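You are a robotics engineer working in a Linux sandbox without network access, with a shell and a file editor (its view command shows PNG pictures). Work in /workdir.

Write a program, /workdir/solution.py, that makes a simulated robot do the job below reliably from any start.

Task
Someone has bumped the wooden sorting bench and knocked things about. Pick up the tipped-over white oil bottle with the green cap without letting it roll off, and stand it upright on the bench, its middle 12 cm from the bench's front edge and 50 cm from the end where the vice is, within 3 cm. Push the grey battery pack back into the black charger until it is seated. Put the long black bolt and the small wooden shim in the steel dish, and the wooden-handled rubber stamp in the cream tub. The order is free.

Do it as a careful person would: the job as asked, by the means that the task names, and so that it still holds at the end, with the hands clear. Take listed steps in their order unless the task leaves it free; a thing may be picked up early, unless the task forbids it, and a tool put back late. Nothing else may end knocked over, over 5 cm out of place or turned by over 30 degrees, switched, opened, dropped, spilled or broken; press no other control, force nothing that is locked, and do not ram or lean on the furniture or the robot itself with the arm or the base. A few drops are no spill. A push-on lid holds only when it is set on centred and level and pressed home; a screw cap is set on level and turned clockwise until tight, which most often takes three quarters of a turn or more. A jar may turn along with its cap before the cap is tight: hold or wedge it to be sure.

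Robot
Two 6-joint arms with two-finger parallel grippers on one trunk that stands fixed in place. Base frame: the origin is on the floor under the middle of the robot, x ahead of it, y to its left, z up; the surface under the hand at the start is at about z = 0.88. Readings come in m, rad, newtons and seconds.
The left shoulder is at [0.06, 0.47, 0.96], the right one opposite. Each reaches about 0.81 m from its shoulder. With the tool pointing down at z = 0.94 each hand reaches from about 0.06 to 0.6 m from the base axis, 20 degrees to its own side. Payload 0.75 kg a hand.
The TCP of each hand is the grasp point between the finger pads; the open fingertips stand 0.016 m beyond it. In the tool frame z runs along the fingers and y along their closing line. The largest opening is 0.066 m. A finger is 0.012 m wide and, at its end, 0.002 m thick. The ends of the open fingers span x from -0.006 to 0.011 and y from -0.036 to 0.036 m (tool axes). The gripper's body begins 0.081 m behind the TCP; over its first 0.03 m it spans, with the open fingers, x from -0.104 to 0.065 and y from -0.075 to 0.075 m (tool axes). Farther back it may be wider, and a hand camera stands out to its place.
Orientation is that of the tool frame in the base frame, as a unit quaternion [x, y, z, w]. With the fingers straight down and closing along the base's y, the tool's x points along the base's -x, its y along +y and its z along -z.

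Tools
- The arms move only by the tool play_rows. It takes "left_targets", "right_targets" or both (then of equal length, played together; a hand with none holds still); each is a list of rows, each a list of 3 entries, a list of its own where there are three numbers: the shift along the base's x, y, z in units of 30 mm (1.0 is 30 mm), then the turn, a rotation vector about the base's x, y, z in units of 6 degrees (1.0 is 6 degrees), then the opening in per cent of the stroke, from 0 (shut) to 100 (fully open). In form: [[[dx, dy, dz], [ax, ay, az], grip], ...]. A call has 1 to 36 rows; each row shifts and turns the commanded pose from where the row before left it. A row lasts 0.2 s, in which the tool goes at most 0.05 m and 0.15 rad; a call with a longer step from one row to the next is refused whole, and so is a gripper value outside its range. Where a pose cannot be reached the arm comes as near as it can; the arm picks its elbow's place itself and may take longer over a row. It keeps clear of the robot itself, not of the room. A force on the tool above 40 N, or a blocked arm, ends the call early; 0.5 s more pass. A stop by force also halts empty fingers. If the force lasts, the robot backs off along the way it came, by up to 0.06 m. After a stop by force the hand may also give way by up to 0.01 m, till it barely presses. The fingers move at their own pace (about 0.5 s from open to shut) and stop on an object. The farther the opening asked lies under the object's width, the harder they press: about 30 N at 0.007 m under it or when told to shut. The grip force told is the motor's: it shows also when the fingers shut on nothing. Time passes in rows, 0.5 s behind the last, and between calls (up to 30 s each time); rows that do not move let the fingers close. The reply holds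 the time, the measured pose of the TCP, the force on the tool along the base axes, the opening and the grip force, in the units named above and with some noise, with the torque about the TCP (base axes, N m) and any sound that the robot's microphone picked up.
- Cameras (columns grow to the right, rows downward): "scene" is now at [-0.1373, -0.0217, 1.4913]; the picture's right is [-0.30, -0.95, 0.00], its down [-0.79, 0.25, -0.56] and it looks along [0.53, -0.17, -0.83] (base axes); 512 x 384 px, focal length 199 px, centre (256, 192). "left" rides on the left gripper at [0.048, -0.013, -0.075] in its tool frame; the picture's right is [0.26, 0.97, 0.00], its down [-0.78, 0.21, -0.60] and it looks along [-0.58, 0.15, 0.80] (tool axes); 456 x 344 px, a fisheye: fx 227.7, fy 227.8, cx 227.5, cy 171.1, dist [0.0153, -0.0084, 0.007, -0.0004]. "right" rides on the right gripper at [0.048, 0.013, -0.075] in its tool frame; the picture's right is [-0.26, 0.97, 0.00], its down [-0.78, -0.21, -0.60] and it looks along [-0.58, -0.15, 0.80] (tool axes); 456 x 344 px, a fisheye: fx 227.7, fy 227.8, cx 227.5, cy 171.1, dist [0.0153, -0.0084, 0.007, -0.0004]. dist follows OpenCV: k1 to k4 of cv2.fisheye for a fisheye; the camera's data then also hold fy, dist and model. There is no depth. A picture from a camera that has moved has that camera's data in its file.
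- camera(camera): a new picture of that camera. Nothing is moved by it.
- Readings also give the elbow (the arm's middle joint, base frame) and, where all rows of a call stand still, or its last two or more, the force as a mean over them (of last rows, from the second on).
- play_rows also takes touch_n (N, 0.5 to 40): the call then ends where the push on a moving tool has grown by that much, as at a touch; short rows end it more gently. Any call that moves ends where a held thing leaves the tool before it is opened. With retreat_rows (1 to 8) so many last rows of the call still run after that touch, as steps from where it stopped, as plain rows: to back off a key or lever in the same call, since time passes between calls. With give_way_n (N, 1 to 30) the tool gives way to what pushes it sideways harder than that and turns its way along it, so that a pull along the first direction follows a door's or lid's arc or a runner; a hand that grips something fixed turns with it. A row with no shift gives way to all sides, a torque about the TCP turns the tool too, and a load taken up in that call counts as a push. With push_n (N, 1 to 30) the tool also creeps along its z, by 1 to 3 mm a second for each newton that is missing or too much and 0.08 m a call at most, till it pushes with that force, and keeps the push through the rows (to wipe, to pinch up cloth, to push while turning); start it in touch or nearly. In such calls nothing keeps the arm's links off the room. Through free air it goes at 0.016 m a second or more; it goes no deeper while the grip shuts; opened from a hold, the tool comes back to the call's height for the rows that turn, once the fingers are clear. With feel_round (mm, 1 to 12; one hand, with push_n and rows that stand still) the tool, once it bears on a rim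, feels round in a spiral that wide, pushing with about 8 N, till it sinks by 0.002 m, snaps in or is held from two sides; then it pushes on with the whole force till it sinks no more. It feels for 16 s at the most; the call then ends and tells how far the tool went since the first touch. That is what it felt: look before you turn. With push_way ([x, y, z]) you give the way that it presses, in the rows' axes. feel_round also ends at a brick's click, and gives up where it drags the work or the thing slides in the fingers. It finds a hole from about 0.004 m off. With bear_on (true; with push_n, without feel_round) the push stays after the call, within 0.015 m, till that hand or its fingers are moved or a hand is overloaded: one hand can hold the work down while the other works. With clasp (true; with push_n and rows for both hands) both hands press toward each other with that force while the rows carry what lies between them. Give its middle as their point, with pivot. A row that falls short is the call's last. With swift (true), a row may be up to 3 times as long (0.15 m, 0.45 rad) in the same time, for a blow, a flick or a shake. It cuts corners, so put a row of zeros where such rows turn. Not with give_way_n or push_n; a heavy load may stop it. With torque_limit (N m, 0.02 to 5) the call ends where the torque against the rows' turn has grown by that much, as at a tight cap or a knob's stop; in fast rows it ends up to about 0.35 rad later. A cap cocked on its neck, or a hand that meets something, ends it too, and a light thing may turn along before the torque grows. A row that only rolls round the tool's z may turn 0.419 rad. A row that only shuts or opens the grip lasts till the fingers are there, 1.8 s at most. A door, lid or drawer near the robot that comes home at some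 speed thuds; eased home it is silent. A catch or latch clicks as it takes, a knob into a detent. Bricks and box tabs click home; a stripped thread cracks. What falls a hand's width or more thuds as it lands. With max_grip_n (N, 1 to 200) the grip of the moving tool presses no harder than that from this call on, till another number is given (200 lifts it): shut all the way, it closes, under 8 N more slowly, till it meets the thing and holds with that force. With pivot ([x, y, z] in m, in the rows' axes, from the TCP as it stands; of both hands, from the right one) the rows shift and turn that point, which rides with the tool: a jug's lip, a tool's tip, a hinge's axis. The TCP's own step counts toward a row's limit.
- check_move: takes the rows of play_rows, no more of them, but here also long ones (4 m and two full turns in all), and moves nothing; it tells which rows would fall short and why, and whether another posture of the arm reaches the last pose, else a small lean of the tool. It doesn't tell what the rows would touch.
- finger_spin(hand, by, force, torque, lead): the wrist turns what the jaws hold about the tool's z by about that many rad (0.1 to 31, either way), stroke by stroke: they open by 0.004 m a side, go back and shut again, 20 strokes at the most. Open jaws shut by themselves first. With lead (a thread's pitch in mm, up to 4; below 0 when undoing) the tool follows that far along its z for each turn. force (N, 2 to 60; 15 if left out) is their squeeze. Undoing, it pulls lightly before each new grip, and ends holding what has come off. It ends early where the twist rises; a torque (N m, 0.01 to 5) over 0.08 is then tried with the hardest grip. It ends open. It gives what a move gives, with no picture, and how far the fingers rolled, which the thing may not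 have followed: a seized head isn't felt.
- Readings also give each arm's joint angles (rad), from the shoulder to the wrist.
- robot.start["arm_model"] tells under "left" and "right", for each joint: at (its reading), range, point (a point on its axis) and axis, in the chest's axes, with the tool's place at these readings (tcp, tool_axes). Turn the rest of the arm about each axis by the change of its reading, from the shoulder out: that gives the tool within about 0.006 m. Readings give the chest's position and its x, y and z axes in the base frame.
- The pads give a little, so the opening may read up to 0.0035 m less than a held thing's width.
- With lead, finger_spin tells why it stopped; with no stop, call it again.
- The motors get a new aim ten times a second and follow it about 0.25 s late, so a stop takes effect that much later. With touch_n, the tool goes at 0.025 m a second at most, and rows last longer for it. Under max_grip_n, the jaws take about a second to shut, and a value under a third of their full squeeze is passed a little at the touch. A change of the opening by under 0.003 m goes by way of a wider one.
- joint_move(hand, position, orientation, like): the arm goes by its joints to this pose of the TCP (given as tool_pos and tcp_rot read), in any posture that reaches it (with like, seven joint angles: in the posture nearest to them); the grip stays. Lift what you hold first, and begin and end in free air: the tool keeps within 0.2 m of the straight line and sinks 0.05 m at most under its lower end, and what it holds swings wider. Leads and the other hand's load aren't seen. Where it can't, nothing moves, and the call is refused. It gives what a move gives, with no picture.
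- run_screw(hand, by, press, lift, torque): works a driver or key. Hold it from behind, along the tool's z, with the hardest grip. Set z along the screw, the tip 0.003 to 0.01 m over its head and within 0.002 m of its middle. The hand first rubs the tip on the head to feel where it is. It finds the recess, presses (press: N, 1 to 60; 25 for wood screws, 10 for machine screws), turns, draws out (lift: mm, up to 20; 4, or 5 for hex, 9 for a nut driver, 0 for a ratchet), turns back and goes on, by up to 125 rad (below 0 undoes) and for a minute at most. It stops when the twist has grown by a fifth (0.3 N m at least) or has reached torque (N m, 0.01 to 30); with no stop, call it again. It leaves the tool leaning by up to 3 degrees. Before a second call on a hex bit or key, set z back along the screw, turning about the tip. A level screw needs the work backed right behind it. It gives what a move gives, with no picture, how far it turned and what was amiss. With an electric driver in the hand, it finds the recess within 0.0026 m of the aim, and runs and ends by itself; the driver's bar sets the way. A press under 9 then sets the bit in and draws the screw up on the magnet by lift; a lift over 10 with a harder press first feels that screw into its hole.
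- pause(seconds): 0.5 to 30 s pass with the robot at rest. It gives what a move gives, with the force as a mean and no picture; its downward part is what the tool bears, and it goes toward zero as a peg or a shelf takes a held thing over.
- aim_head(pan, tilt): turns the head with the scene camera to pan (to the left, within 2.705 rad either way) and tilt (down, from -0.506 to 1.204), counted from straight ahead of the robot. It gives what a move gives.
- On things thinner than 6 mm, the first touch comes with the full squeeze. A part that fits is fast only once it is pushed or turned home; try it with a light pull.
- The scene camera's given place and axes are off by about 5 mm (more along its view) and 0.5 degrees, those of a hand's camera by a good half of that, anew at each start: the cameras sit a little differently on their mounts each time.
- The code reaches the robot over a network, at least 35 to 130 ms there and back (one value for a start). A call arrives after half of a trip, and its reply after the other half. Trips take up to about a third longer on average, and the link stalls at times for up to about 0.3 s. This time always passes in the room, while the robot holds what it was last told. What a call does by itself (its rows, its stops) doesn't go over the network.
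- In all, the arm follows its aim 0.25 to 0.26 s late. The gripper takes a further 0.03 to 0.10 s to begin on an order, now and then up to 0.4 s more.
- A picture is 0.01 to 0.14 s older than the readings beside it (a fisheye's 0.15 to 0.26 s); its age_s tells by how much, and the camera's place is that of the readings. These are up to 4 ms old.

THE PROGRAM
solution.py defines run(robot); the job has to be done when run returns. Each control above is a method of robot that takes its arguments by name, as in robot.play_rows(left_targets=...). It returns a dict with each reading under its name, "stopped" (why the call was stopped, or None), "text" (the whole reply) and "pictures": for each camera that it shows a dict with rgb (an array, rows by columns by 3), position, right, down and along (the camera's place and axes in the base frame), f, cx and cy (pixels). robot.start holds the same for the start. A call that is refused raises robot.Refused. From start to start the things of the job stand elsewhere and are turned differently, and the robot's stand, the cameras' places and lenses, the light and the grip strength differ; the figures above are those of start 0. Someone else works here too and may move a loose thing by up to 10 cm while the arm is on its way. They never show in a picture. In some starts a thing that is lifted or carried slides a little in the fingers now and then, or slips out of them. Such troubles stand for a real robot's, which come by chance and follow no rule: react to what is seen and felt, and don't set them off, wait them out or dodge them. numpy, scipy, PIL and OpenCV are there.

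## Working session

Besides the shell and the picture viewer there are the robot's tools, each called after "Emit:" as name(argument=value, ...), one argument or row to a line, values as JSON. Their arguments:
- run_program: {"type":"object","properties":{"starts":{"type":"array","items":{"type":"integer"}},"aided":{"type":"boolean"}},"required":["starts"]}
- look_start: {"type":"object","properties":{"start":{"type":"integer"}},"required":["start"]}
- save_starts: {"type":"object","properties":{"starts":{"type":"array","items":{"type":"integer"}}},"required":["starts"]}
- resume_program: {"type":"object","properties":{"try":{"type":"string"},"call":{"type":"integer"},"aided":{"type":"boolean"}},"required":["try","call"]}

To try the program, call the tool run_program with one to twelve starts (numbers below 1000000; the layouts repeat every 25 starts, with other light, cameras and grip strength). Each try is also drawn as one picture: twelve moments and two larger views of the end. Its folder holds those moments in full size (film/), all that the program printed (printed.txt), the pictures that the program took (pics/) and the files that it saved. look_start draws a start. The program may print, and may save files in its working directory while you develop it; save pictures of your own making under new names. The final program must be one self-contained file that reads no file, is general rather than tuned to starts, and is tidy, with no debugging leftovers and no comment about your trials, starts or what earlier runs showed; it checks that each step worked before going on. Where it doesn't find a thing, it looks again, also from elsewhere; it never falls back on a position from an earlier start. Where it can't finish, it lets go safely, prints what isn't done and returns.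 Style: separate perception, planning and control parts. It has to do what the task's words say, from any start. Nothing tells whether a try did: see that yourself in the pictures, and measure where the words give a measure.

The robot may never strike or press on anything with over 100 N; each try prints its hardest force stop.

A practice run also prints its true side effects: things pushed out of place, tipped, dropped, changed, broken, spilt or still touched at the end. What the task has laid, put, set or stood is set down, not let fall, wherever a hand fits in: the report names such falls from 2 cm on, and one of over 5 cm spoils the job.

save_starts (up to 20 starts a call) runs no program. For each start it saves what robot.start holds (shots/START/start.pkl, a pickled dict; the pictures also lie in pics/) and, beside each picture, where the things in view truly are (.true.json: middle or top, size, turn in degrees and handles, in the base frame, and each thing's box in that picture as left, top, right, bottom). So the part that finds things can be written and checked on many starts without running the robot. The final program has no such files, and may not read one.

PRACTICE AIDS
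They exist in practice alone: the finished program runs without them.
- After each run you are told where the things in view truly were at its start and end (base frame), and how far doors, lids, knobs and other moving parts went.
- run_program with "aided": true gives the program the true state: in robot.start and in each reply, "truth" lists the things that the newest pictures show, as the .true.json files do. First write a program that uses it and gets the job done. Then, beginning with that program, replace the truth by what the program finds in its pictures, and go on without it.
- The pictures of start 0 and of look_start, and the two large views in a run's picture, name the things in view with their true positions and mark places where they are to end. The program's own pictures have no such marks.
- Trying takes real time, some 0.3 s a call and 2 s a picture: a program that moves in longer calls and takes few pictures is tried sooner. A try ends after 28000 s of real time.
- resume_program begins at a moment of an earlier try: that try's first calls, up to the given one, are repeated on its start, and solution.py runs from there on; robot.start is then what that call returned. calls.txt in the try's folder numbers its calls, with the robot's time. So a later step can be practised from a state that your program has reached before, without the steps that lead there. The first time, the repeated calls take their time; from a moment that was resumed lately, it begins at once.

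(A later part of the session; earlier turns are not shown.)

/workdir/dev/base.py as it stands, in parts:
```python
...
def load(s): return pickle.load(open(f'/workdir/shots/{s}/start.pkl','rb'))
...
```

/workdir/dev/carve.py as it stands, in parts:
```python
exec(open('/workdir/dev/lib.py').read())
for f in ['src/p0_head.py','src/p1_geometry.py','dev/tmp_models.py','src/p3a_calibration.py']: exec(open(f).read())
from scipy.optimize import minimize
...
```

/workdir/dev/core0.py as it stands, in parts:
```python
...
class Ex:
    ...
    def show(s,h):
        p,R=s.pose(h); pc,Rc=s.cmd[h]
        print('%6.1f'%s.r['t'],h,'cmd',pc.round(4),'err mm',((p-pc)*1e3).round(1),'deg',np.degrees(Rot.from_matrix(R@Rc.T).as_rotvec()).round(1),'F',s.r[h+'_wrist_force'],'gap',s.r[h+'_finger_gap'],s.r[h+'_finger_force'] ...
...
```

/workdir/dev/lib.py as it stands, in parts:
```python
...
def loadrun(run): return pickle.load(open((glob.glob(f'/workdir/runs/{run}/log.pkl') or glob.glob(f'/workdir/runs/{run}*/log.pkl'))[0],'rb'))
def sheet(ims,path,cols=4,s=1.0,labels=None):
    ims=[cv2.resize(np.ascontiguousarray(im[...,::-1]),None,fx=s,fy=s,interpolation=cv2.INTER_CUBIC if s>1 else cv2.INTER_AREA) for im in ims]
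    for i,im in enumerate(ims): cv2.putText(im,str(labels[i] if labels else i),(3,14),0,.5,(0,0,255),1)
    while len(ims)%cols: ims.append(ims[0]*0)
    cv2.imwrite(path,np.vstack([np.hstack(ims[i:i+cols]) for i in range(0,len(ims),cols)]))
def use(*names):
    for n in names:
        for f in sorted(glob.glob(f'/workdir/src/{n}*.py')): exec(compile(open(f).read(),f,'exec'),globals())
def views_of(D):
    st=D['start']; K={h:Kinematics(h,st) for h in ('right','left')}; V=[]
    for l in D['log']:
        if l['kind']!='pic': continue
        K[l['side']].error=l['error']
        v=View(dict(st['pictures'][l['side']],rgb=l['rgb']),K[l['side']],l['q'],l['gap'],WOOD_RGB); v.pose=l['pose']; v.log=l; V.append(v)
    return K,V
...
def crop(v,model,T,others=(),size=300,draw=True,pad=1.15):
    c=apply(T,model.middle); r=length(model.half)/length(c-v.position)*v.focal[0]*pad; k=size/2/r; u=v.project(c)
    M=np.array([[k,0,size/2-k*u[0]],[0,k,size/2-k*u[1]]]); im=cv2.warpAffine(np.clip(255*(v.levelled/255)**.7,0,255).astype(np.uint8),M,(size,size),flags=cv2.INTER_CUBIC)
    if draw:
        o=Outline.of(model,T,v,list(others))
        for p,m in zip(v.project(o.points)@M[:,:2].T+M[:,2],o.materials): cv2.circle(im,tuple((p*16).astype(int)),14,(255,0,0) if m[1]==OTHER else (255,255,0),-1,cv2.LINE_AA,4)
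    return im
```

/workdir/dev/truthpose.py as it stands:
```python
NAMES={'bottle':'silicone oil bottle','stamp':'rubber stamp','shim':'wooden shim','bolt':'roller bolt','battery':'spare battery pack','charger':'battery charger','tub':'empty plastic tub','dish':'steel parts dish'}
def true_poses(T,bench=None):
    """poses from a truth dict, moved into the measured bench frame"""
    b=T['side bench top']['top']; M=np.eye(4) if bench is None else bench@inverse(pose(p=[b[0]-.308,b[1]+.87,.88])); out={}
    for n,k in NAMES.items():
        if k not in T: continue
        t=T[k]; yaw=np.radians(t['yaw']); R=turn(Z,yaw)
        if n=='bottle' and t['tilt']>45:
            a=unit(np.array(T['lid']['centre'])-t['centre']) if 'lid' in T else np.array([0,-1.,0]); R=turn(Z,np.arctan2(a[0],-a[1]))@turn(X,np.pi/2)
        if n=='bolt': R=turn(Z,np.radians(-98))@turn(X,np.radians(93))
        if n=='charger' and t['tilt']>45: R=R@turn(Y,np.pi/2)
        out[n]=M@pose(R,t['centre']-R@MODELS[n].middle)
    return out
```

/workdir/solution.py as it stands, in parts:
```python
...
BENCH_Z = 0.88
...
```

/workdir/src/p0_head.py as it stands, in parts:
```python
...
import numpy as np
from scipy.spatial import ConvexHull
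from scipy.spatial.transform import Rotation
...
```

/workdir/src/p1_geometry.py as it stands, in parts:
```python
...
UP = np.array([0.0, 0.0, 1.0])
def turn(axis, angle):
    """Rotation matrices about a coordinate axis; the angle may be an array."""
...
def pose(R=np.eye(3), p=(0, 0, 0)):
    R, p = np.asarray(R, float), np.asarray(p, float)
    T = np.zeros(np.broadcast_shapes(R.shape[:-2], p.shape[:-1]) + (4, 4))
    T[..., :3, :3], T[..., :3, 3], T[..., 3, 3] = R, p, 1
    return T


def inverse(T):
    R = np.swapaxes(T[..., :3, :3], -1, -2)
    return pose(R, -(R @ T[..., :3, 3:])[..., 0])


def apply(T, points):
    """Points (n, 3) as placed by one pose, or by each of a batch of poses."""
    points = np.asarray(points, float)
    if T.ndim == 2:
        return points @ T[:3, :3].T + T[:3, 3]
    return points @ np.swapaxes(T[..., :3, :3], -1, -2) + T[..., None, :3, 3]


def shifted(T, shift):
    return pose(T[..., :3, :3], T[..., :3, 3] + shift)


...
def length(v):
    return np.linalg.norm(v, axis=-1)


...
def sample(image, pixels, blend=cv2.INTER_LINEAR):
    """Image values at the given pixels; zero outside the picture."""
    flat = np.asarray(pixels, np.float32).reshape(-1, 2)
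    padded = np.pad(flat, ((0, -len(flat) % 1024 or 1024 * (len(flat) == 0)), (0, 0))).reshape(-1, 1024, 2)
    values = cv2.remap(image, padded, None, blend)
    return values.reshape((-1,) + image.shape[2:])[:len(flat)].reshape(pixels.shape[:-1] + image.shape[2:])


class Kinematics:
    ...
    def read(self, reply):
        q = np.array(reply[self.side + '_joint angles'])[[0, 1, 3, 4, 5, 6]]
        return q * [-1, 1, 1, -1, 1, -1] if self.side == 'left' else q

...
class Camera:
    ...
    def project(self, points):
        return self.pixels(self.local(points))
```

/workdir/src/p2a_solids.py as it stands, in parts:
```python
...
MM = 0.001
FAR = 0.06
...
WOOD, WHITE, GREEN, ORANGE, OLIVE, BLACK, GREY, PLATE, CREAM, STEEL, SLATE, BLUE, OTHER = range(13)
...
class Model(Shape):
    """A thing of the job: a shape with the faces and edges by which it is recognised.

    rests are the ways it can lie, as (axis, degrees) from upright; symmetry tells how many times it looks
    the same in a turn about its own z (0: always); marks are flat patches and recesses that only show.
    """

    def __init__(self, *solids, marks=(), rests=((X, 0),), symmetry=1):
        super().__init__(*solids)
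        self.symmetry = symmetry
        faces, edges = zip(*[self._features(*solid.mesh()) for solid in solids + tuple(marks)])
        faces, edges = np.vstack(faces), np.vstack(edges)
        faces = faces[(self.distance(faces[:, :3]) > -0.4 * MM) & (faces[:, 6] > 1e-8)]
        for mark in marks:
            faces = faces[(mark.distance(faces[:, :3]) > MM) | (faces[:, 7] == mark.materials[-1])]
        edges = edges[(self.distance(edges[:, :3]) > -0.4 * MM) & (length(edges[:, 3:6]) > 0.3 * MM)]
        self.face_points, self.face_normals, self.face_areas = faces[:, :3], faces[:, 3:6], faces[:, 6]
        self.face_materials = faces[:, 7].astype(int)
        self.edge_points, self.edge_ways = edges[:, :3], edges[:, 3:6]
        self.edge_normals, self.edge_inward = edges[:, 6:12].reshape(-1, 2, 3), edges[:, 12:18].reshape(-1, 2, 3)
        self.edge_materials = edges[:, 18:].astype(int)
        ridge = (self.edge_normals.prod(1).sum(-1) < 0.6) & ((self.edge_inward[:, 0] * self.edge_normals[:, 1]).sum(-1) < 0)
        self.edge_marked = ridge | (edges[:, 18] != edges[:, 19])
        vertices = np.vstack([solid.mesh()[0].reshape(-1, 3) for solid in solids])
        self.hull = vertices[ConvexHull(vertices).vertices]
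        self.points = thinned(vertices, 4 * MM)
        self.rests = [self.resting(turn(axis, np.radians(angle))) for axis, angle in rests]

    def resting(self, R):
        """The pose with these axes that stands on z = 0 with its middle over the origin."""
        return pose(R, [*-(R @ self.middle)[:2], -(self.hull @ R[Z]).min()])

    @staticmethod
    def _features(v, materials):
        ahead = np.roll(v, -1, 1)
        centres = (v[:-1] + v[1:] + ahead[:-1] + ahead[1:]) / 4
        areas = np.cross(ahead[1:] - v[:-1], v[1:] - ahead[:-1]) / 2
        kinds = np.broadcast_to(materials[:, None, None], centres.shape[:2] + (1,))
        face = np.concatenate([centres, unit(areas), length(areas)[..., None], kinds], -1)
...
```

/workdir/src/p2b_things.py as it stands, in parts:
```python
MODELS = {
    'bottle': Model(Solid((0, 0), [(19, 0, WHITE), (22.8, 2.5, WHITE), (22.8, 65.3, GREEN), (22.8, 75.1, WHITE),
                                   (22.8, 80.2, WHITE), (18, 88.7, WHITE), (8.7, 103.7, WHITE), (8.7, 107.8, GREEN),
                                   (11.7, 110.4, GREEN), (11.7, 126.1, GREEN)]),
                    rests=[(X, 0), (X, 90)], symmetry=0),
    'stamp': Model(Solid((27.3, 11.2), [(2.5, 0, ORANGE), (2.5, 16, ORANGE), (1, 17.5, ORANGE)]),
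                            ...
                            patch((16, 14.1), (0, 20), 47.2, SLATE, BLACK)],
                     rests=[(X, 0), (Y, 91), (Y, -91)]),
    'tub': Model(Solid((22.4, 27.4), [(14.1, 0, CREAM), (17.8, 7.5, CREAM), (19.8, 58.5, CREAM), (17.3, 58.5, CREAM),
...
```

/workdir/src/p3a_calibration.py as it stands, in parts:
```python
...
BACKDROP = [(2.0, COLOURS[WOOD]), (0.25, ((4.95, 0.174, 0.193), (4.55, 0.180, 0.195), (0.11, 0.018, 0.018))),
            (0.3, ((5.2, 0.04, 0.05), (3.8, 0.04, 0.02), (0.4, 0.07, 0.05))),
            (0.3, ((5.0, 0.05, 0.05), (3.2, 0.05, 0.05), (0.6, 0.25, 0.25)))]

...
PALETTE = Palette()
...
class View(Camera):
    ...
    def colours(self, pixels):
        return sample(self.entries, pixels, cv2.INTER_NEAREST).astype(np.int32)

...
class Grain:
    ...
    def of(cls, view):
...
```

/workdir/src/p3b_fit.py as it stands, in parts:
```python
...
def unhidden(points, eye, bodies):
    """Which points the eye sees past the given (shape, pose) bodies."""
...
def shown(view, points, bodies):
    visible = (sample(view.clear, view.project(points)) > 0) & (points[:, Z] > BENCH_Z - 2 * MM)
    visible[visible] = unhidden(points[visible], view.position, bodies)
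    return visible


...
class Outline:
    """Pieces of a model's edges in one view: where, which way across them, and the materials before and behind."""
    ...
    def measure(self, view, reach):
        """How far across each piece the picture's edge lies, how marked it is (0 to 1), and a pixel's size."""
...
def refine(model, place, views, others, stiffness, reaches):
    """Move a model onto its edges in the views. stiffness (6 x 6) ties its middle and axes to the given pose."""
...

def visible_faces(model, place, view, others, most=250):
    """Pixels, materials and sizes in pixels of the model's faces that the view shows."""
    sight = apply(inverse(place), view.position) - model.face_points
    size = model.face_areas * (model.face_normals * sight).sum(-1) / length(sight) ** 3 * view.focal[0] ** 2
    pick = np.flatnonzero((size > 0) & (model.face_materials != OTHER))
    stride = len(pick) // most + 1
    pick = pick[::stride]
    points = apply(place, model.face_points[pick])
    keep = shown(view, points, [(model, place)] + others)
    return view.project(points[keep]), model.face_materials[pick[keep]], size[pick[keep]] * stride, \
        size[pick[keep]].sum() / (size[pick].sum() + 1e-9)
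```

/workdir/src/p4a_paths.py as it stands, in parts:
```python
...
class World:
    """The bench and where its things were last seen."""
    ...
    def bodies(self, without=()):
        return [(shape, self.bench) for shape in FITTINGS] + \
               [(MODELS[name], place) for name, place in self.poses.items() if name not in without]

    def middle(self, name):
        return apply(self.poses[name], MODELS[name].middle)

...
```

View /workdir/tmp/a.png

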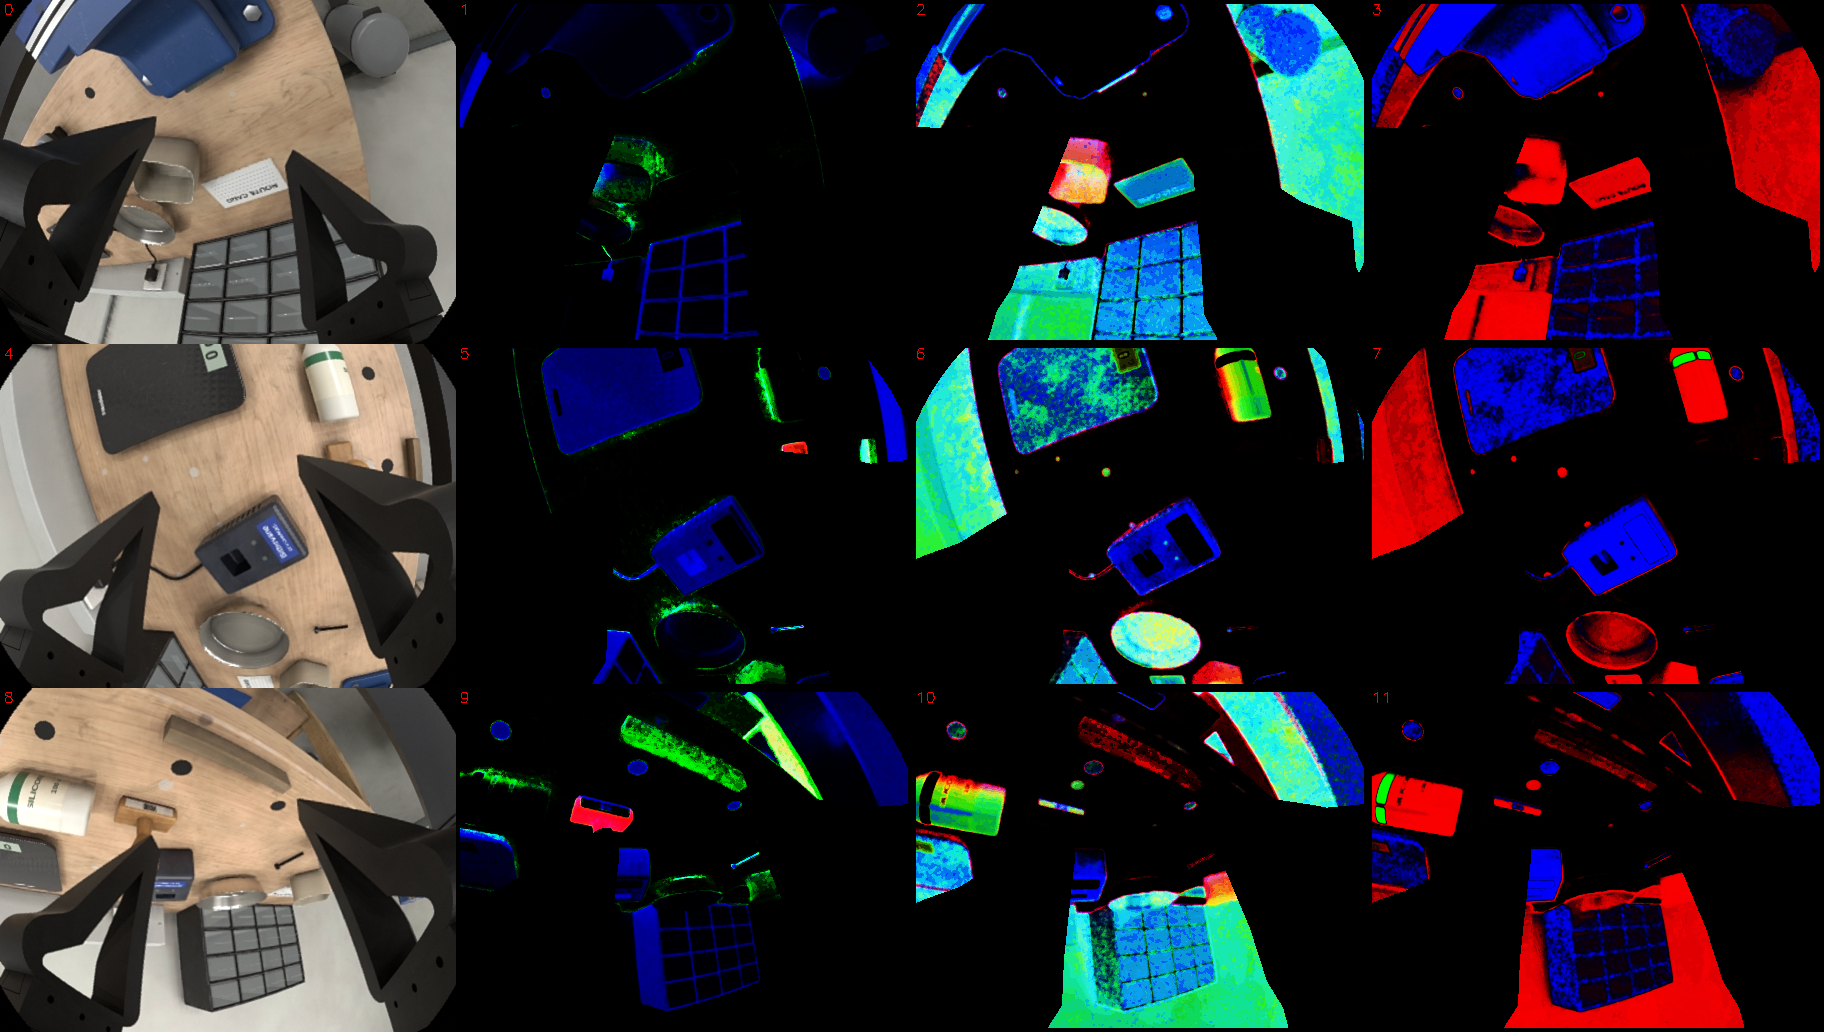

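```bash
cd /workdir && python3 - <<'E'
p='src/p3a_calibration.py'; s=open(p).read()
s=s.replace("(0.3, ((5.2, 0.04, 0.05), (3.8, 0.04, 0.02), (0.4, 0.07, 0.05))),","(0.2, ((5.2, 0.04, 0.05), (4.5, 0.04, 0.02), (0.3, 0.07, 0.05))),").replace("(0.3, ((5.0, 0.05, 0.05), (3.2, 0.05, 0.05), (0.6, 0.25, 0.25)))]","(0.2, ((5.0, 0.05, 0.05), (3.6, 0.05, 0.05), (0.6, 0.25, 0.25)))]")
open(p,'w').write(s)
p='src/p3b_fit.py'; s=open(p).read()
s=s[:s.index("def visible_faces")]
s+='''def visible_faces(model, place, view, others, most=250):
    """Points, materials and sizes in pixels of the model's faces that the view shows, and their share of its front."""
    sight = apply(inverse(place), view.position) - model.face_points
    size = model.face_areas * (model.face_normals * sight).sum(-1) / length(sight) ** 3 * view.focal[0] ** 2
    pick = np.flatnonzero((size > 0) & (model.face_materials != OTHER))
    stride = len(pick) // most + 1
    pick = pick[::stride]
    points = apply(place, model.face_points[pick])
    front = unhidden(points, view.position, [(model, place)])
    keep = front & shown(view, points, others)
    size = size[pick] * stride
    return points[keep], model.face_materials[pick[keep]], size[keep], size[keep].sum() / (size[front].sum() + 1e-9)


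def sight_value(model, place, view, others):
    """How much a view tells about a thing at this place: about 1 for the whole of it from 0.2 m."""
    far = length(apply(place, model.middle) - view.position)
    return visible_faces(model, place, view, others, 60)[3] ** 1.5 * min(1.5, (0.2 / far) ** 1.5)


def agreement(model, place, views, others):
    """How well the views bear out a thing at this place, by its colours and its edges, from 0 to 1."""
    total, weight = np.zeros(2), 0.0
    for view in views:
        points, materials, size, share = visible_faces(model, place, view, others)
        outline = Outline.of(model, place, view, others)
        if share < 0.1 or len(outline.points) < 4:
            continue
        likeness = view.likeness(view.project(points), materials)
        colour = np.average([np.average(likeness[materials == m], weights=size[materials == m]) for m in set(materials)],
                            weights=[np.sqrt(size[materials == m].sum()) for m in set(materials)])
        miss, marked, pixel = outline.measure(view, 2 * MM)
        edges = np.average(np.minimum(marked / 0.3, 1) * np.exp(-0.5 * (miss / (pixel + 0.7 * MM)) ** 2),
                           weights=outline.pixels)
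        value = share / pixel.mean()
        total, weight = total + value * np.array([colour, edges]), weight + value
    return float(np.sqrt(total[0] / weight) * total[1] / weight) if weight else 0.0


class Search:
    """Proposes poses for things from the colours that the views agree on, in cells above a part of the bench."""

    CELL, LEVELS = 4 * MM, np.array([4, 11, 19, 28, 38, 50, 64, 85, 112]) * MM
    BORDER = 0.09

    def __init__(self, views, bench, low, high):
        self.bench = bench
        self.x, self.y = (np.arange(a - self.BORDER, b + self.BORDER, self.CELL) for a, b in zip(low, high))
        cells = apply(bench, self._cells(self.x, self.y)).astype(np.float32)
        self.colours, self.weights = [], []
        for view in views:
            pixels = view.project(cells)
            self.colours.append(view.colours(pixels))
            self.weights.append(sample(view.clear, pixels) / np.float32(0.02 + ((cells - view.position) ** 2).sum(-1)))
        self.total = sum(self.weights) + 2

    def _cells(self, x, y):
        return np.stack(np.broadcast_arrays(x[:, None], y, self.LEVELS[:, None, None]), -1)

    def _template(self, model, place):
        """Weights for the cells round a thing: positive in it, negative in a shell about it."""
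        side = np.arange(-22, 23) * self.CELL
        points = apply(inverse(place), self._cells(side, side))
        distance = model.distance(points)
        hollow = model.hollow & (length(points - model.middle) < model.half[X] * 0.8) & (points[..., Z] < 2 * model.half[Z])
        inside, shell = (distance < 0.7 * MM) | hollow, (distance > 4 * MM) & (distance < 14 * MM)
        shell &= ~model.hollow | (model.distance(model.middle + (points - model.middle) * 1.15) > distance)
        return inside / max(inside.sum(), 1) - 0.8 * shell / shell.sum()

    def seeds(self, model, count):
        table = PALETTE.table[[m for m in set(model.face_materials) if m != OTHER]].max(0) / np.float32(255)
        volume = sum(table[colours] * weights for colours, weights in zip(self.colours, self.weights)) / self.total
        shape = [cv2.getOptimalDFTSize(n) for n in volume.shape[1:]]
        spectrum = fft.rfft2(np.float32(volume ** 2), shape)
        first = round(self.BORDER / self.CELL)
        found = []
        for rest in model.rests:
            upright = abs(rest[Z, Z]) > 0.99
            span = 2 * np.pi / (model.symmetry or np.inf) if upright else 2 * np.pi
            for yaw in np.arange(0, span + 1e-9, min(np.pi / 9, 0.012 / model.half.max())):
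                place = pose(turn(Z, yaw)) @ rest
                kernel = fft.rfft2(np.float32(self._template(model, place)), shape)
                score = np.roll(fft.irfft2((spectrum * kernel.conj()).sum(0), shape), 22, (0, 1))
                score = score[first:len(self.x) - first, first:len(self.y) - first]
                for i, j in np.argwhere((score == cv2.dilate(score, np.ones((11, 11)))) & (score > 0.5 * score.max())):
                    found.append((score[i, j], self.bench @ shifted(place, [self.x[first + i], self.y[first + j], 0])))
        seeds = []
        for score, place in sorted(found, key=lambda pair: -pair[0]):
            if len(seeds) < count and all(model.apart(place, seed) > 0.4 * model.half.max() for seed in seeds):
                seeds.append(place)
        return seeds


def stiffness_of(shift, sink, lean, spin):
    """For a thing that rests on something: how far it may slide, sink, lean and spin from where it is thought to be."""
    return np.diag(1 / np.array([shift, shift, sink, lean, lean, spin]) ** 2)


def best_views(model, place, views, others, count):
    values = np.array([sight_value(model, place, view, others) for view in views])
    return [views[i] for i in np.argsort(-values)[:count] if values[i] > 0.02]


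def fitted(model, seeds, views, others, reaches=(12, 8, 5, 3, 2)):
    """The best of the poses that the seeds lead to, as (agreement, pose)."""
    results = [(0.0, None)]
    for seed in seeds:
        chosen = best_views(model, seed, views, others, 5)
        place = refine(model, seed, chosen, others, model.unrest, np.array(reaches) * MM)
        results.append((agreement(model, place, chosen, others), place))
    return max(results, key=lambda result: result[0])
'''
open(p,'w').write(s)
p='src/p0_head.py'; s=open(p).read()
s=s.replace("from scipy.spatial import ConvexHull","from scipy import fft\nfrom scipy.spatial import ConvexHull")
open(p,'w').write(s)
p='src/p2a_solids.py'; s=open(p).read()
s=s.replace('''        self.rests = [self.resting(turn(axis, np.radians(angle))) for axis, angle in rests]
''','''        self.rests = [self.resting(turn(axis, np.radians(angle))) for axis, angle in rests]
        self.hollow = self.distance(self.middle[None])[0] > 0.01
        self.unrest = np.diag(1 / np.array([0.02, 0.02, wobble * 0.05, wobble, wobble, 0.4]) ** 2)

    def apart(self, A, B):
        """How far the thing's points lie from each other in two poses, counting what looks the same as the same."""
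        corners = self.middle + np.vstack([np.diag(self.half), -np.diag(self.half)])
        if not self.symmetry:
            corners = corners[[2, 5]]
        twins = pose(turn(Z, np.linspace(0, 2 * np.pi, self.symmetry or 1, endpoint=False)))
        return length(apply(A @ twins, corners) - apply(B, corners)).max(-1).min()
''').replace("rests=((X, 0),), symmetry=1):","rests=((X, 0),), symmetry=1, wobble=0.015):")
s=s.replace('''    the same in a turn about its own z (0: always); marks are flat patches and recesses that only show.
''','''    the same in a turn about its own z (0: always); marks are flat patches and recesses that only show;
    wobble is how far it may lean from a rest.
''')
open(p,'w').write(s)
p='src/p2b_things.py'; s=open(p).read()
s=s.replace("rests=[(X, 0), (Y, 91), (Y, -91)]),","rests=[(X, 0), (Y, 91), (Y, -91)], wobble=0.08),")
open(p,'w').write(s)
E
cat > dev/t_search.py <<'E'
exec(open('/workdir/dev/lib.py').read()); use('p0','p1','p2','p3','p4a'); exec(open('dev/truthpose.py').read())
FIT=pickle.load(open('tmp/colours.pkl','rb'))[1]
for run in sys.argv[1:]:
    run='007_start'+run; D=loadrun(run); K,V=views_of(D); V=V[:D['nS']]; t=time.time()
    S=Search(V,D['bench'],(0,-.95),(.48,-.15)); W=World(D['bench']); out=[]; t1=time.time()-t
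    for n in ('dish','tub','charger','bottle','stamp','battery','shim','bolt'):
        m=MODELS[n]; seeds=S.seeds(m,6); R=[fitted(m,[s],V,W.bodies()) for s in seeds]; R=[r for r in R if r[1] is not None]
        ok=[m.apart(r[1],FIT[run][n])*1e3 for r in R]; b=np.argmax([r[0] for r in R]); W.poses[n]=R[b][1]
        wrong=max([r[0] for r in R if m.apart(r[1],R[b][1])>.012]+[0])
        out.append('%s#%d %.2f/%.2f %.0f'%(n[:4],b,R[b][0],wrong,ok[b]))
    print(run[9:],' | '.join(out),'t %.1f %.1f'%(t1,time.time()-t),flush=True)
E
export OMP_NUM_THREADS=1; (python3 dev/t_search.py 0 1 2 3 4 5 > tmp/o1.txt 2>&1 &  python3 dev/t_search.py 6 7 8 9 10 11 > tmp/o2.txt 2>&1; wait); cat tmp/o1.txt tmp/o2.txt
```

```text
0 dish#0 0.60/0.18 3 | tub#0 0.69/0.45 1 | char#0 0.82/0.47 1 | bott#3 0.82/0.26 0 | stam#0 0.72/0.43 3 | batt#0 0.72/0.57 0 | shim#3 0.58/0.56 19 | bolt#0 0.85/0.62 0 t 0.6 7.1
1 dish#0 0.55/0.14 2 | tub#0 0.68/0.43 91 | char#1 0.86/0.43 0 | bott#0 0.84/0.25 0 | stam#0 0.68/0.37 1 | batt#1 0.72/0.56 0 | shim#0 0.70/0.27 0 | bolt#2 0.88/0.65 0 t 0.5 6.5
2 dish#0 0.60/0.00 1 | tub#0 0.67/0.44 2 | char#5 0.91/0.43 0 | bott#0 0.85/0.27 0 | stam#0 0.71/0.37 2 | batt#0 0.75/0.56 0 | shim#0 0.69/0.40 1 | bolt#0 0.88/0.66 0 t 0.5 6.1
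3 dish#0 0.29/0.18 32 | tub#0 0.68/0.42 1 | char#1 0.81/0.48 0 | bott#0 0.82/0.24 0 | stam#0 0.72/0.36 2 | batt#1 0.77/0.57 1 | shim#0 0.83/0.50 0 | bolt#2 0.86/0.68 0 t 0.5 6.5
4 dish#0 0.65/0.22 2 | tub#0 0.70/0.43 2 | char#2 0.79/0.78 2 | bott#0 0.68/0.24 1 | stam#0 0.69/0.37 2 | batt#0 0.71/0.56 0 | shim#0 0.81/0.56 0 | bolt#1 0.82/0.61 0 t 0.5 7.1
5 dish#0 0.62/0.00 2 | tub#0 0.65/0.41 2 | char#1 0.78/0.42 1 | bott#0 0.84/0.28 0 | stam#1 0.72/0.46 1 | batt#0 0.69/0.51 1 | shim#0 0.78/0.57 0 | bolt#0 0.86/0.63 8 t 0.5 6.4
6 dish#0 0.59/0.00 4 | tub#4 0.65/0.41 2 | char#1 0.78/0.50 2 | bott#0 0.79/0.33 1 | stam#1 0.72/0.33 1 | batt#0 0.74/0.53 1 | shim#0 0.73/0.24 0 | bolt#0 0.86/0.63 0 t 0.6 6.7
7 dish#0 0.63/0.00 2 | tub#0 0.70/0.41 2 | char#2 0.88/0.48 1 | bott#0 0.80/0.28 1 | stam#3 0.72/0.42 4 | batt#1 0.76/0.56 0 | shim#0 0.72/0.49 0 | bolt#1 0.68/0.67 410 t 0.5 6.2
8 dish#0 0.67/0.00 0 | tub#0 0.69/0.41 1 | char#0 0.82/0.47 2 | bott#0 0.84/0.25 0 | stam#0 0.73/0.35 1 | batt#0 0.70/0.55 0 | shim#0 0.84/0.28 0 | bolt#0 0.89/0.64 0 t 0.5 5.9
9 dish#0 0.47/0.16 6 | tub#0 0.61/0.38 4 | char#3 0.84/0.46 0 | bott#0 0.82/0.28 1 | stam#0 0.73/0.53 1 | batt#0 0.70/0.58 1 | shim#0 0.86/0.26 0 | bolt#0 0.78/0.65 0 t 0.4 6.4
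10 dish#0 0.56/0.16 2 | tub#2 0.66/0.44 4 | char#1 0.76/0.75 125 | bott#0 0.75/0.21 1 | stam#0 0.68/0.35 1 | batt#0 0.73/0.59 1 | shim#0 0.77/0.40 0 | bolt#2 0.77/0.59 0 t 0.5 6.6
11 dish#0 0.57/0.20 3 | tub#5 0.64/0.42 3 | char#3 0.76/0.32 7 | bott#0 0.73/0.30 1 | stam#0 0.69/0.38 1 | batt#0 0.68/0.55 1 | shim#0 0.90/0.67 0 | bolt#1 0.85/0.65 0 t 0.5 6.4
```

```bash
cd /workdir && cat > tmp/x.py <<'E'
exec(open('/workdir/dev/lib.py').read()); use('p0','p1','p2','p3','p4a'); exec(open('dev/truthpose.py').read())
FIT=pickle.load(open('tmp/colours.pkl','rb'))[1]; ims=[]
for run,n in (('7','bolt'),('3','dish'),('0','shim'),('5','bolt')):
    run='007_start'+run; D=loadrun(run); K,V=views_of(D); V=V[:D['nS']]
    S=Search(V,D['bench'],(0,-.95),(.48,-.15)); W=World(D['bench']); W.poses=dict(FIT[run]); m=MODELS[n]; ot=W.bodies([n])
    seeds=S.seeds(m,8); R=[fitted(m,[s],V,ot) for s in seeds]; print(n,[(round(r[0],2),round(m.apart(r[1],FIT[run][n])*1e3)) for r in R if r[1] is not None], fitted(m,[FIT[run][n]],V,ot)[0])
    R=sorted(R,key=lambda r:-r[0]); T=R[0][1]
    ims+=[crop(v,m,T,ot,230,pad=1.5) for v in (best_views(m,T,V,ot,4)*4)[:4]]
    T=FIT[run][n]; ims+=[crop(v,m,T,ot,230,pad=1.5) for v in (best_views(m,T,V,ot,4)*4)[:4]]
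sheet(ims,'tmp/a.png',8)
E
python3 tmp/x.py
```

```text
bolt [(0.67, 355), (0.68, 410), (0.64, 361), (0.63, 334), (0.62, 333), (0.64, 369), (0.64, 386), (0.84, 0)] 0.8458713503080643
dish [(0.29, 32), (0.13, 500), (0.12, 203), (0.19, 435), (0.11, 407), (0.1, 402)] 0.5849777873655513
shim [(0.56, 15), (0.5, 30), (0.49, 33), (0.58, 19), (0.18, 59), (0.31, 330), (0.27, 21), (0.14, 65)] 0.8312479158376628
bolt [(0.86, 8), (0.63, 413), (0.56, 332), (0.59, 355), (0.62, 61), (0.63, 401), (0.56, 363), (0.56, 428)] 0.8548942944983838
```

View /workdir/tmp/a.png

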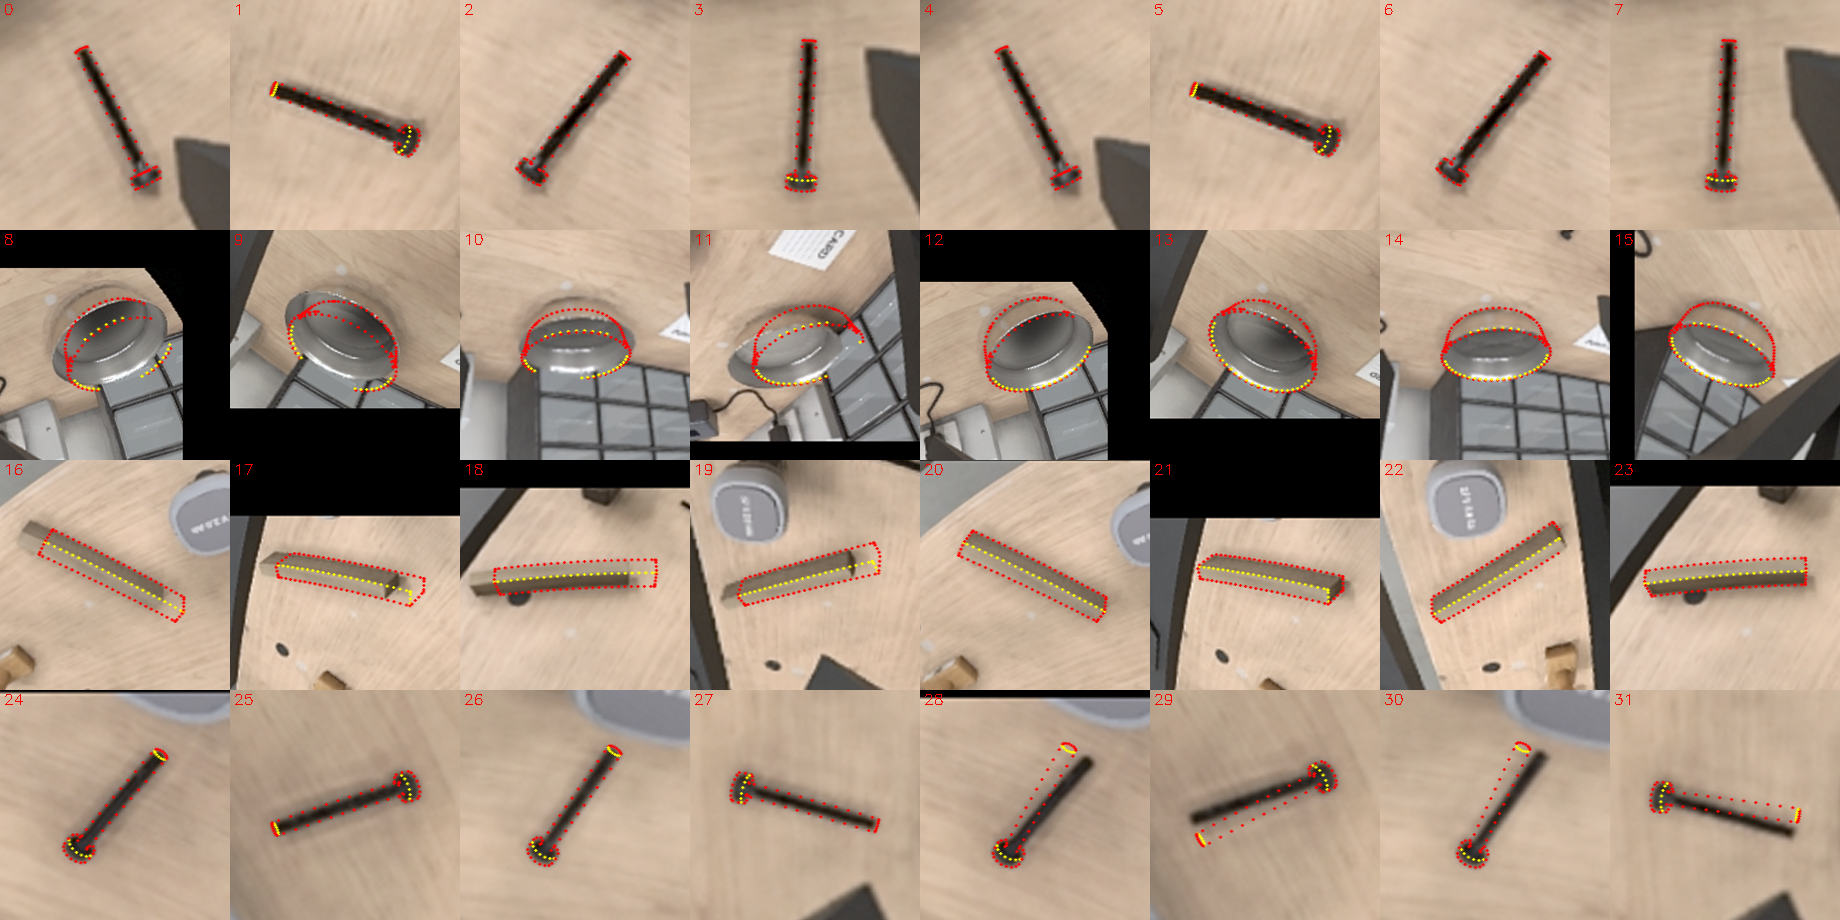

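```bash
cd /workdir && python3 - <<'E'
p='src/p3b_fit.py'; s=open(p).read()
a=s.index("def agreement"); b=s.index("class Search")
s=s[:a]+'''def agreement(model, place, views, others):
    """How well the views bear out a thing at this place, by its colours and its edges on every side, from 0 to 1."""
    colours, sides = np.zeros((2, OTHER)), np.zeros((2, 6))
    for view in views:
        points, materials, size, share = visible_faces(model, place, view, others)
        outline = Outline.of(model, place, view, others)
        if share < 0.1 or len(outline.points) < 4:
            continue
        likeness = view.likeness(view.project(points), materials)
        colours += [np.bincount(materials, part, OTHER) for part in (likeness * size, size)]
        miss, marked, pixel = outline.measure(view, 2 * MM)
        support = np.minimum(marked / 0.3, 1) * np.exp(-0.5 * (miss / (pixel + 0.7 * MM)) ** 2)
        side = np.argmax(outline.across @ np.c_[place[:3, :3], -place[:3, :3]], 1)
        sides += [np.bincount(side, part, 6) for part in (support * outline.pixels, outline.pixels)]
    if not colours[1].any():
        return 0.0
    colour, edges = (np.exp(np.average(np.log((found + 0.1 * sought + 1e-9) / (1.1 * sought + 1e-9)), weights=sought ** 0.5))
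                     for found, sought in (colours, sides))
    return float(np.sqrt(colour) * edges)


'''+s[b:]
a=s.index("        hollow = model.hollow"); b=s.index("    def seeds")
s=s[:a]+'''        if model.hollow:
            rim = np.abs(points[..., Z] - 2 * model.half[Z] + 4 * MM) < 7 * MM
            distance = np.where(rim, (points @ model.walls[:, :3].T + model.walls[:, 3]).max(-1), FAR)
        inside, shell = distance < 0.7 * MM, (distance > 4 * MM) & (distance < 14 * MM)
        return inside / max(inside.sum(), 1) - 0.8 * shell / shell.sum()

'''+s[b:]
s=s.replace('''    def seeds(self, model, count):''','''    def seeds(self, model, count, free):
        """The likeliest poses of a model among those that free accepts."""''')
s=s.replace('''            if len(seeds) < count and all(model.apart(place, seed) > 0.4 * model.half.max() for seed in seeds):
                seeds.append(place)
''','''            if all(model.apart(place, seed) > 0.4 * model.half.max() for seed in seeds) and free(place):
                seeds.append(place)
                if len(seeds) == count:
                    break
''')
a=s.index("def stiffness_of"); b=s.index("def best_views")
s=s[:a]+s[b:]
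s+='''

def lookalikes(model, place):
    """Poses that a fit could have mistaken for this one: slid a little, turned round, or lying on another side."""
    middle = apply(place, model.middle)
    longest = place[:3, np.argmax(model.half * (np.abs(place[Z, :3]) < 0.7))]
    ways = [longest, -longest] + ([np.cross(UP, longest), np.cross(longest, UP)] if np.ptp(model.half[:2]) < 0.01 else [])
    poses = [shifted(place, 0.018 * way * [1, 1, 0]) for way in ways]
    for rest in model.rests:
        heading = np.arctan2(*(place[:3, :3] @ rest[:3, :3].T)[[Y, X], X])
        if rest[Z, :3] @ place[Z, :3] > 0.9 or len(model.rests) > 1 and abs(abs(rest[Z, Z]) - abs(place[Z, Z])) < 0.3:
            poses += [pose(turn(Z, heading + k * np.pi / 2), [*middle[:2], BENCH_Z]) @ rest for k in range(4)]
    distinct = [place]
    for other in poses:
        if all(model.apart(other, known) > 0.01 for known in distinct):
            distinct.append(other)
    return distinct[1:]


def identified(model, seeds, views, others):
    """As fitted, but also tried against the poses that look like the best one."""
    best = fitted(model, seeds, views, others)
    for _ in range(3):
        rival = fitted(model, lookalikes(model, best[1]), views, others) if best[0] else best
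        if rival[0] < best[0] + 0.005:
            break
        best = rival
    return best
'''
open(p,'w').write(s)
p='src/p2a_solids.py'; s=open(p).read()
s=s.replace('''        self.hull = vertices[ConvexHull(vertices).vertices]
''','''        hull = ConvexHull(vertices)
        self.hull, self.walls = vertices[hull.vertices], np.unique(hull.equations.round(4), axis=0)
''')
open(p,'w').write(s)
E
cat > dev/t_search.py <<'E'
exec(open('/workdir/dev/lib.py').read()); use('p0','p1','p2','p3','p4a'); exec(open('dev/truthpose.py').read())
FIT=pickle.load(open('tmp/colours.pkl','rb'))[1]
for run in sys.argv[1:]:
    run='007_start'+run; D=loadrun(run); K,V=views_of(D); V=V[:D['nS']]; t=time.time()
    S=Search(V,D['bench'],(0,-.95),(.48,-.15)); W=World(D['bench']); out=[]; t1=time.time()-t
    for n in ('dish','tub','charger','bottle','stamp','battery','shim','bolt'):
        m=MODELS[n]; free=lambda T: (W.distance(apply(T,m.points))<0).mean()<0.15
        seeds=S.seeds(m,8,free); R=[fitted(m,[s],V,W.bodies()) for s in seeds]; R=[r for r in R if r[1] is not None]
        sc,T=identified(m,seeds,V,W.bodies()); W.poses[n]=T
        wrong=max([r[0] for r in R if length(r[1][:3,3]-T[:3,3])>.08]+[0])
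        out.append('%s#%d %.2f/%.2f %.0f'%(n[:4],np.argmax([r[0] for r in R]),sc,wrong,m.apart(T,FIT[run][n])*1e3))
    print(run[9:],' | '.join(out),'t %.1f %.1f'%(t1,time.time()-t),flush=True)
E
export OMP_NUM_THREADS=1; (python3 dev/t_search.py 0 1 2 3 4 5 > tmp/o1.txt 2>&1 &  python3 dev/t_search.py 6 7 8 9 10 11 > tmp/o2.txt 2>&1; wait); cat tmp/o1.txt tmp/o2.txt
```

```text
0 dish#0 0.61/0.00 2 | tub#0 0.73/0.00 1 | char#3 0.84/0.00 1 | bott#0 0.83/0.26 0 | stam#0 0.74/0.00 3 | batt#0 0.73/0.00 0 | shim#0 0.59/0.32 15 | bolt#0 0.85/0.61 0 t 0.6 18.7
1 dish#0 0.60/0.00 2 | tub#0 0.72/0.00 91 | char#1 0.88/0.00 0 | bott#6 0.85/0.23 0 | stam#0 0.73/0.00 1 | batt#1 0.75/0.00 0 | shim#0 0.71/0.00 0 | bolt#6 0.88/0.61 0 t 0.5 18.3
2 dish#0 0.63/0.00 1 | tub#0 0.71/0.00 2 | char#5 0.92/0.00 0 | bott#0 0.86/0.25 0 | stam#0 0.75/0.00 2 | batt#0 0.76/0.00 0 | shim#0 0.73/0.00 1 | bolt#0 0.88/0.66 0 t 0.7 20.2
3 dish#0 0.57/0.00 1 | tub#0 0.70/0.00 1 | char#1 0.83/0.00 1 | bott#0 0.82/0.24 0 | stam#0 0.76/0.00 2 | batt#1 0.78/0.00 1 | shim#0 0.85/0.00 0 | bolt#1 0.86/0.67 0 t 0.5 18.5
4 dish#0 0.67/0.00 2 | tub#2 0.73/0.26 3 | char#1 0.78/0.00 79 | bott#6 0.69/0.23 1 | stam#0 0.74/0.00 2 | batt#0 0.71/0.00 0 | shim#0 0.84/0.00 0 | bolt#1 0.83/0.64 0 t 0.5 18.6
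5 dish#0 0.63/0.00 2 | tub#3 0.67/0.00 3 | char#1 0.79/0.00 1 | bott#0 0.86/0.26 0 | stam#0 0.75/0.00 1 | batt#0 0.71/0.00 1 | shim#0 0.82/0.32 0 | bolt#0 0.85/0.64 8 t 0.5 17.5
6 dish#0 0.62/0.00 4 | tub#0 0.68/0.00 2 | char#1 0.81/0.00 2 | bott#6 0.81/0.32 1 | stam#1 0.75/0.00 1 | batt#0 0.77/0.00 0 | shim#0 0.76/0.00 0 | bolt#0 0.86/0.65 0 t 0.6 18.9
7 dish#0 0.66/0.00 3 | tub#1 0.73/0.00 2 | char#3 0.88/0.00 1 | bott#0 0.80/0.26 1 | stam#0 0.77/0.00 1 | batt#1 0.78/0.00 0 | shim#0 0.74/0.17 0 | bolt#6 0.84/0.68 0 t 0.5 17.7
8 dish#0 0.68/0.00 0 | tub#3 0.73/0.00 3 | char#0 0.84/0.00 2 | bott#0 0.86/0.24 0 | stam#0 0.75/0.00 1 | batt#1 0.71/0.00 0 | shim#0 0.85/0.00 0 | bolt#0 0.88/0.61 0 t 0.5 17.5
9 dish#0 0.60/0.00 1 | tub#0 0.65/0.23 4 | char#3 0.85/0.00 0 | bott#0 0.83/0.25 1 | stam#0 0.76/0.00 1 | batt#2 0.72/0.00 1 | shim#0 0.89/0.19 0 | bolt#0 0.79/0.49 0 t 0.5 18.8
10 dish#0 0.57/0.00 1 | tub#5 0.69/0.22 4 | char#2 0.76/0.00 79 | bott#0 0.76/0.21 1 | stam#0 0.73/0.00 1 | batt#0 0.75/0.00 1 | shim#0 0.78/0.23 0 | bolt#1 0.84/0.60 0 t 0.5 19.7
11 dish#0 0.59/0.00 2 | tub#0 0.69/0.00 1 | char#3 0.79/0.00 7 | bott#0 0.73/0.27 1 | stam#0 0.72/0.00 1 | batt#1 0.70/0.00 1 | shim#0 0.90/0.00 0 | bolt#1 0.85/0.63 0 t 0.5 18.1
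```

```bash
cd /workdir && cat > tmp/x.py <<'E'
exec(open('/workdir/dev/lib.py').read()); use('p0','p1','p2','p3','p4a'); exec(open('dev/truthpose.py').read())
FIT=pickle.load(open('tmp/colours.pkl','rb'))[1]; ims=[]
for run,n in (('7','bolt'),('3','bolt'),('0','shim'),('4','charger'),('10','charger'),('11','charger')):
    run='007_start'+run; D=loadrun(run); K,V=views_of(D); VV=V; V=V[:D['nS']]
    S=Search(V,D['bench'],(0,-.95),(.48,-.15)); W=World(D['bench']); W.poses=dict(FIT[run]); del W.poses[n]; m=MODELS[n]; ot=W.bodies([n])
    free=lambda T: (W.distance(apply(T,m.points))<0).mean()<0.15
    seeds=S.seeds(m,8,free); R=[fitted(m,[s],V,ot) for s in seeds]; R=[r for r in R if r[1] is not None]
    if n=='bolt': R=[r for r in R if m.apart(r[1],FIT[run][n])>.08]
    R=sorted(R,key=lambda r:-r[0]); T=R[0][1]; print(n,R[0][0],(inverse(D['bench'])@T)[:3].round(3).tolist())
    if n!='bolt': print([(round(fitted(m,[s],V,ot)[0],2),round(m.apart(s,FIT[run][n])*1e3)) for s in lookalikes(m,T)]); T=identified(m,seeds,V,ot)[1]
    ims+=[crop(v,m,T,ot,230,pad=1.5 if n=='bolt' else 1.1) for v in (best_views(m,T,VV,ot,4)*4)[:4]]
sheet(ims,'tmp/a.png',8)
E
python3 tmp/x.py
```

```text
bolt 0.6772902647402897 [[0.999, -0.003, -0.047, 0.458], [-0.047, -0.059, -0.997, -0.216], [0.0, 0.998, -0.06, 0.006]]
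bolt 0.6743876434130874 [[-0.999, -0.002, -0.038, 0.458], [-0.038, 0.06, 0.997, -0.222], [-0.0, 0.998, -0.06, 0.006]]
shim 0.5863807162683892 [[-0.872, 0.0, -0.489, 0.076], [-0.489, 0.0, 0.872, -0.53], [0.0, 1.0, -0.0, 0.006]]
[(0.41, 23), (0.46, 23), (0.08, 86), (0.59, 19), (0.07, 86)]
charger 0.7823396294051012 [[-0.019, -0.886, -0.463, 0.45], [-0.015, 0.464, -0.886, -0.722], [1.0, -0.01, -0.022, 0.04]]
[(0.78, 81), (0.76, 81), (0.58, 125), (0.21, 90), (0.74, 2), (0.16, 89), (0.21, 89), (0.72, 125), (0.14, 90)]
charger 0.7648850983594697 [[-0.027, -0.862, -0.506, 0.419], [-0.023, 0.507, -0.862, -0.71], [0.999, -0.011, -0.034, 0.039]]
[(0.35, 81), (0.74, 82), (0.47, 125), (0.19, 89), (0.65, 3), (0.15, 89), (0.19, 89), (0.73, 125), (0.15, 89)]
charger 0.7869656594160579 [[-0.744, -0.664, 0.071, 0.396], [0.668, -0.738, 0.094, -0.569], [-0.01, 0.117, 0.993, 0.008]]
[(0.36, 21), (0.79, 20), (0.79, 8), (0.19, 89), (0.29, 125), (0.16, 89)]
```

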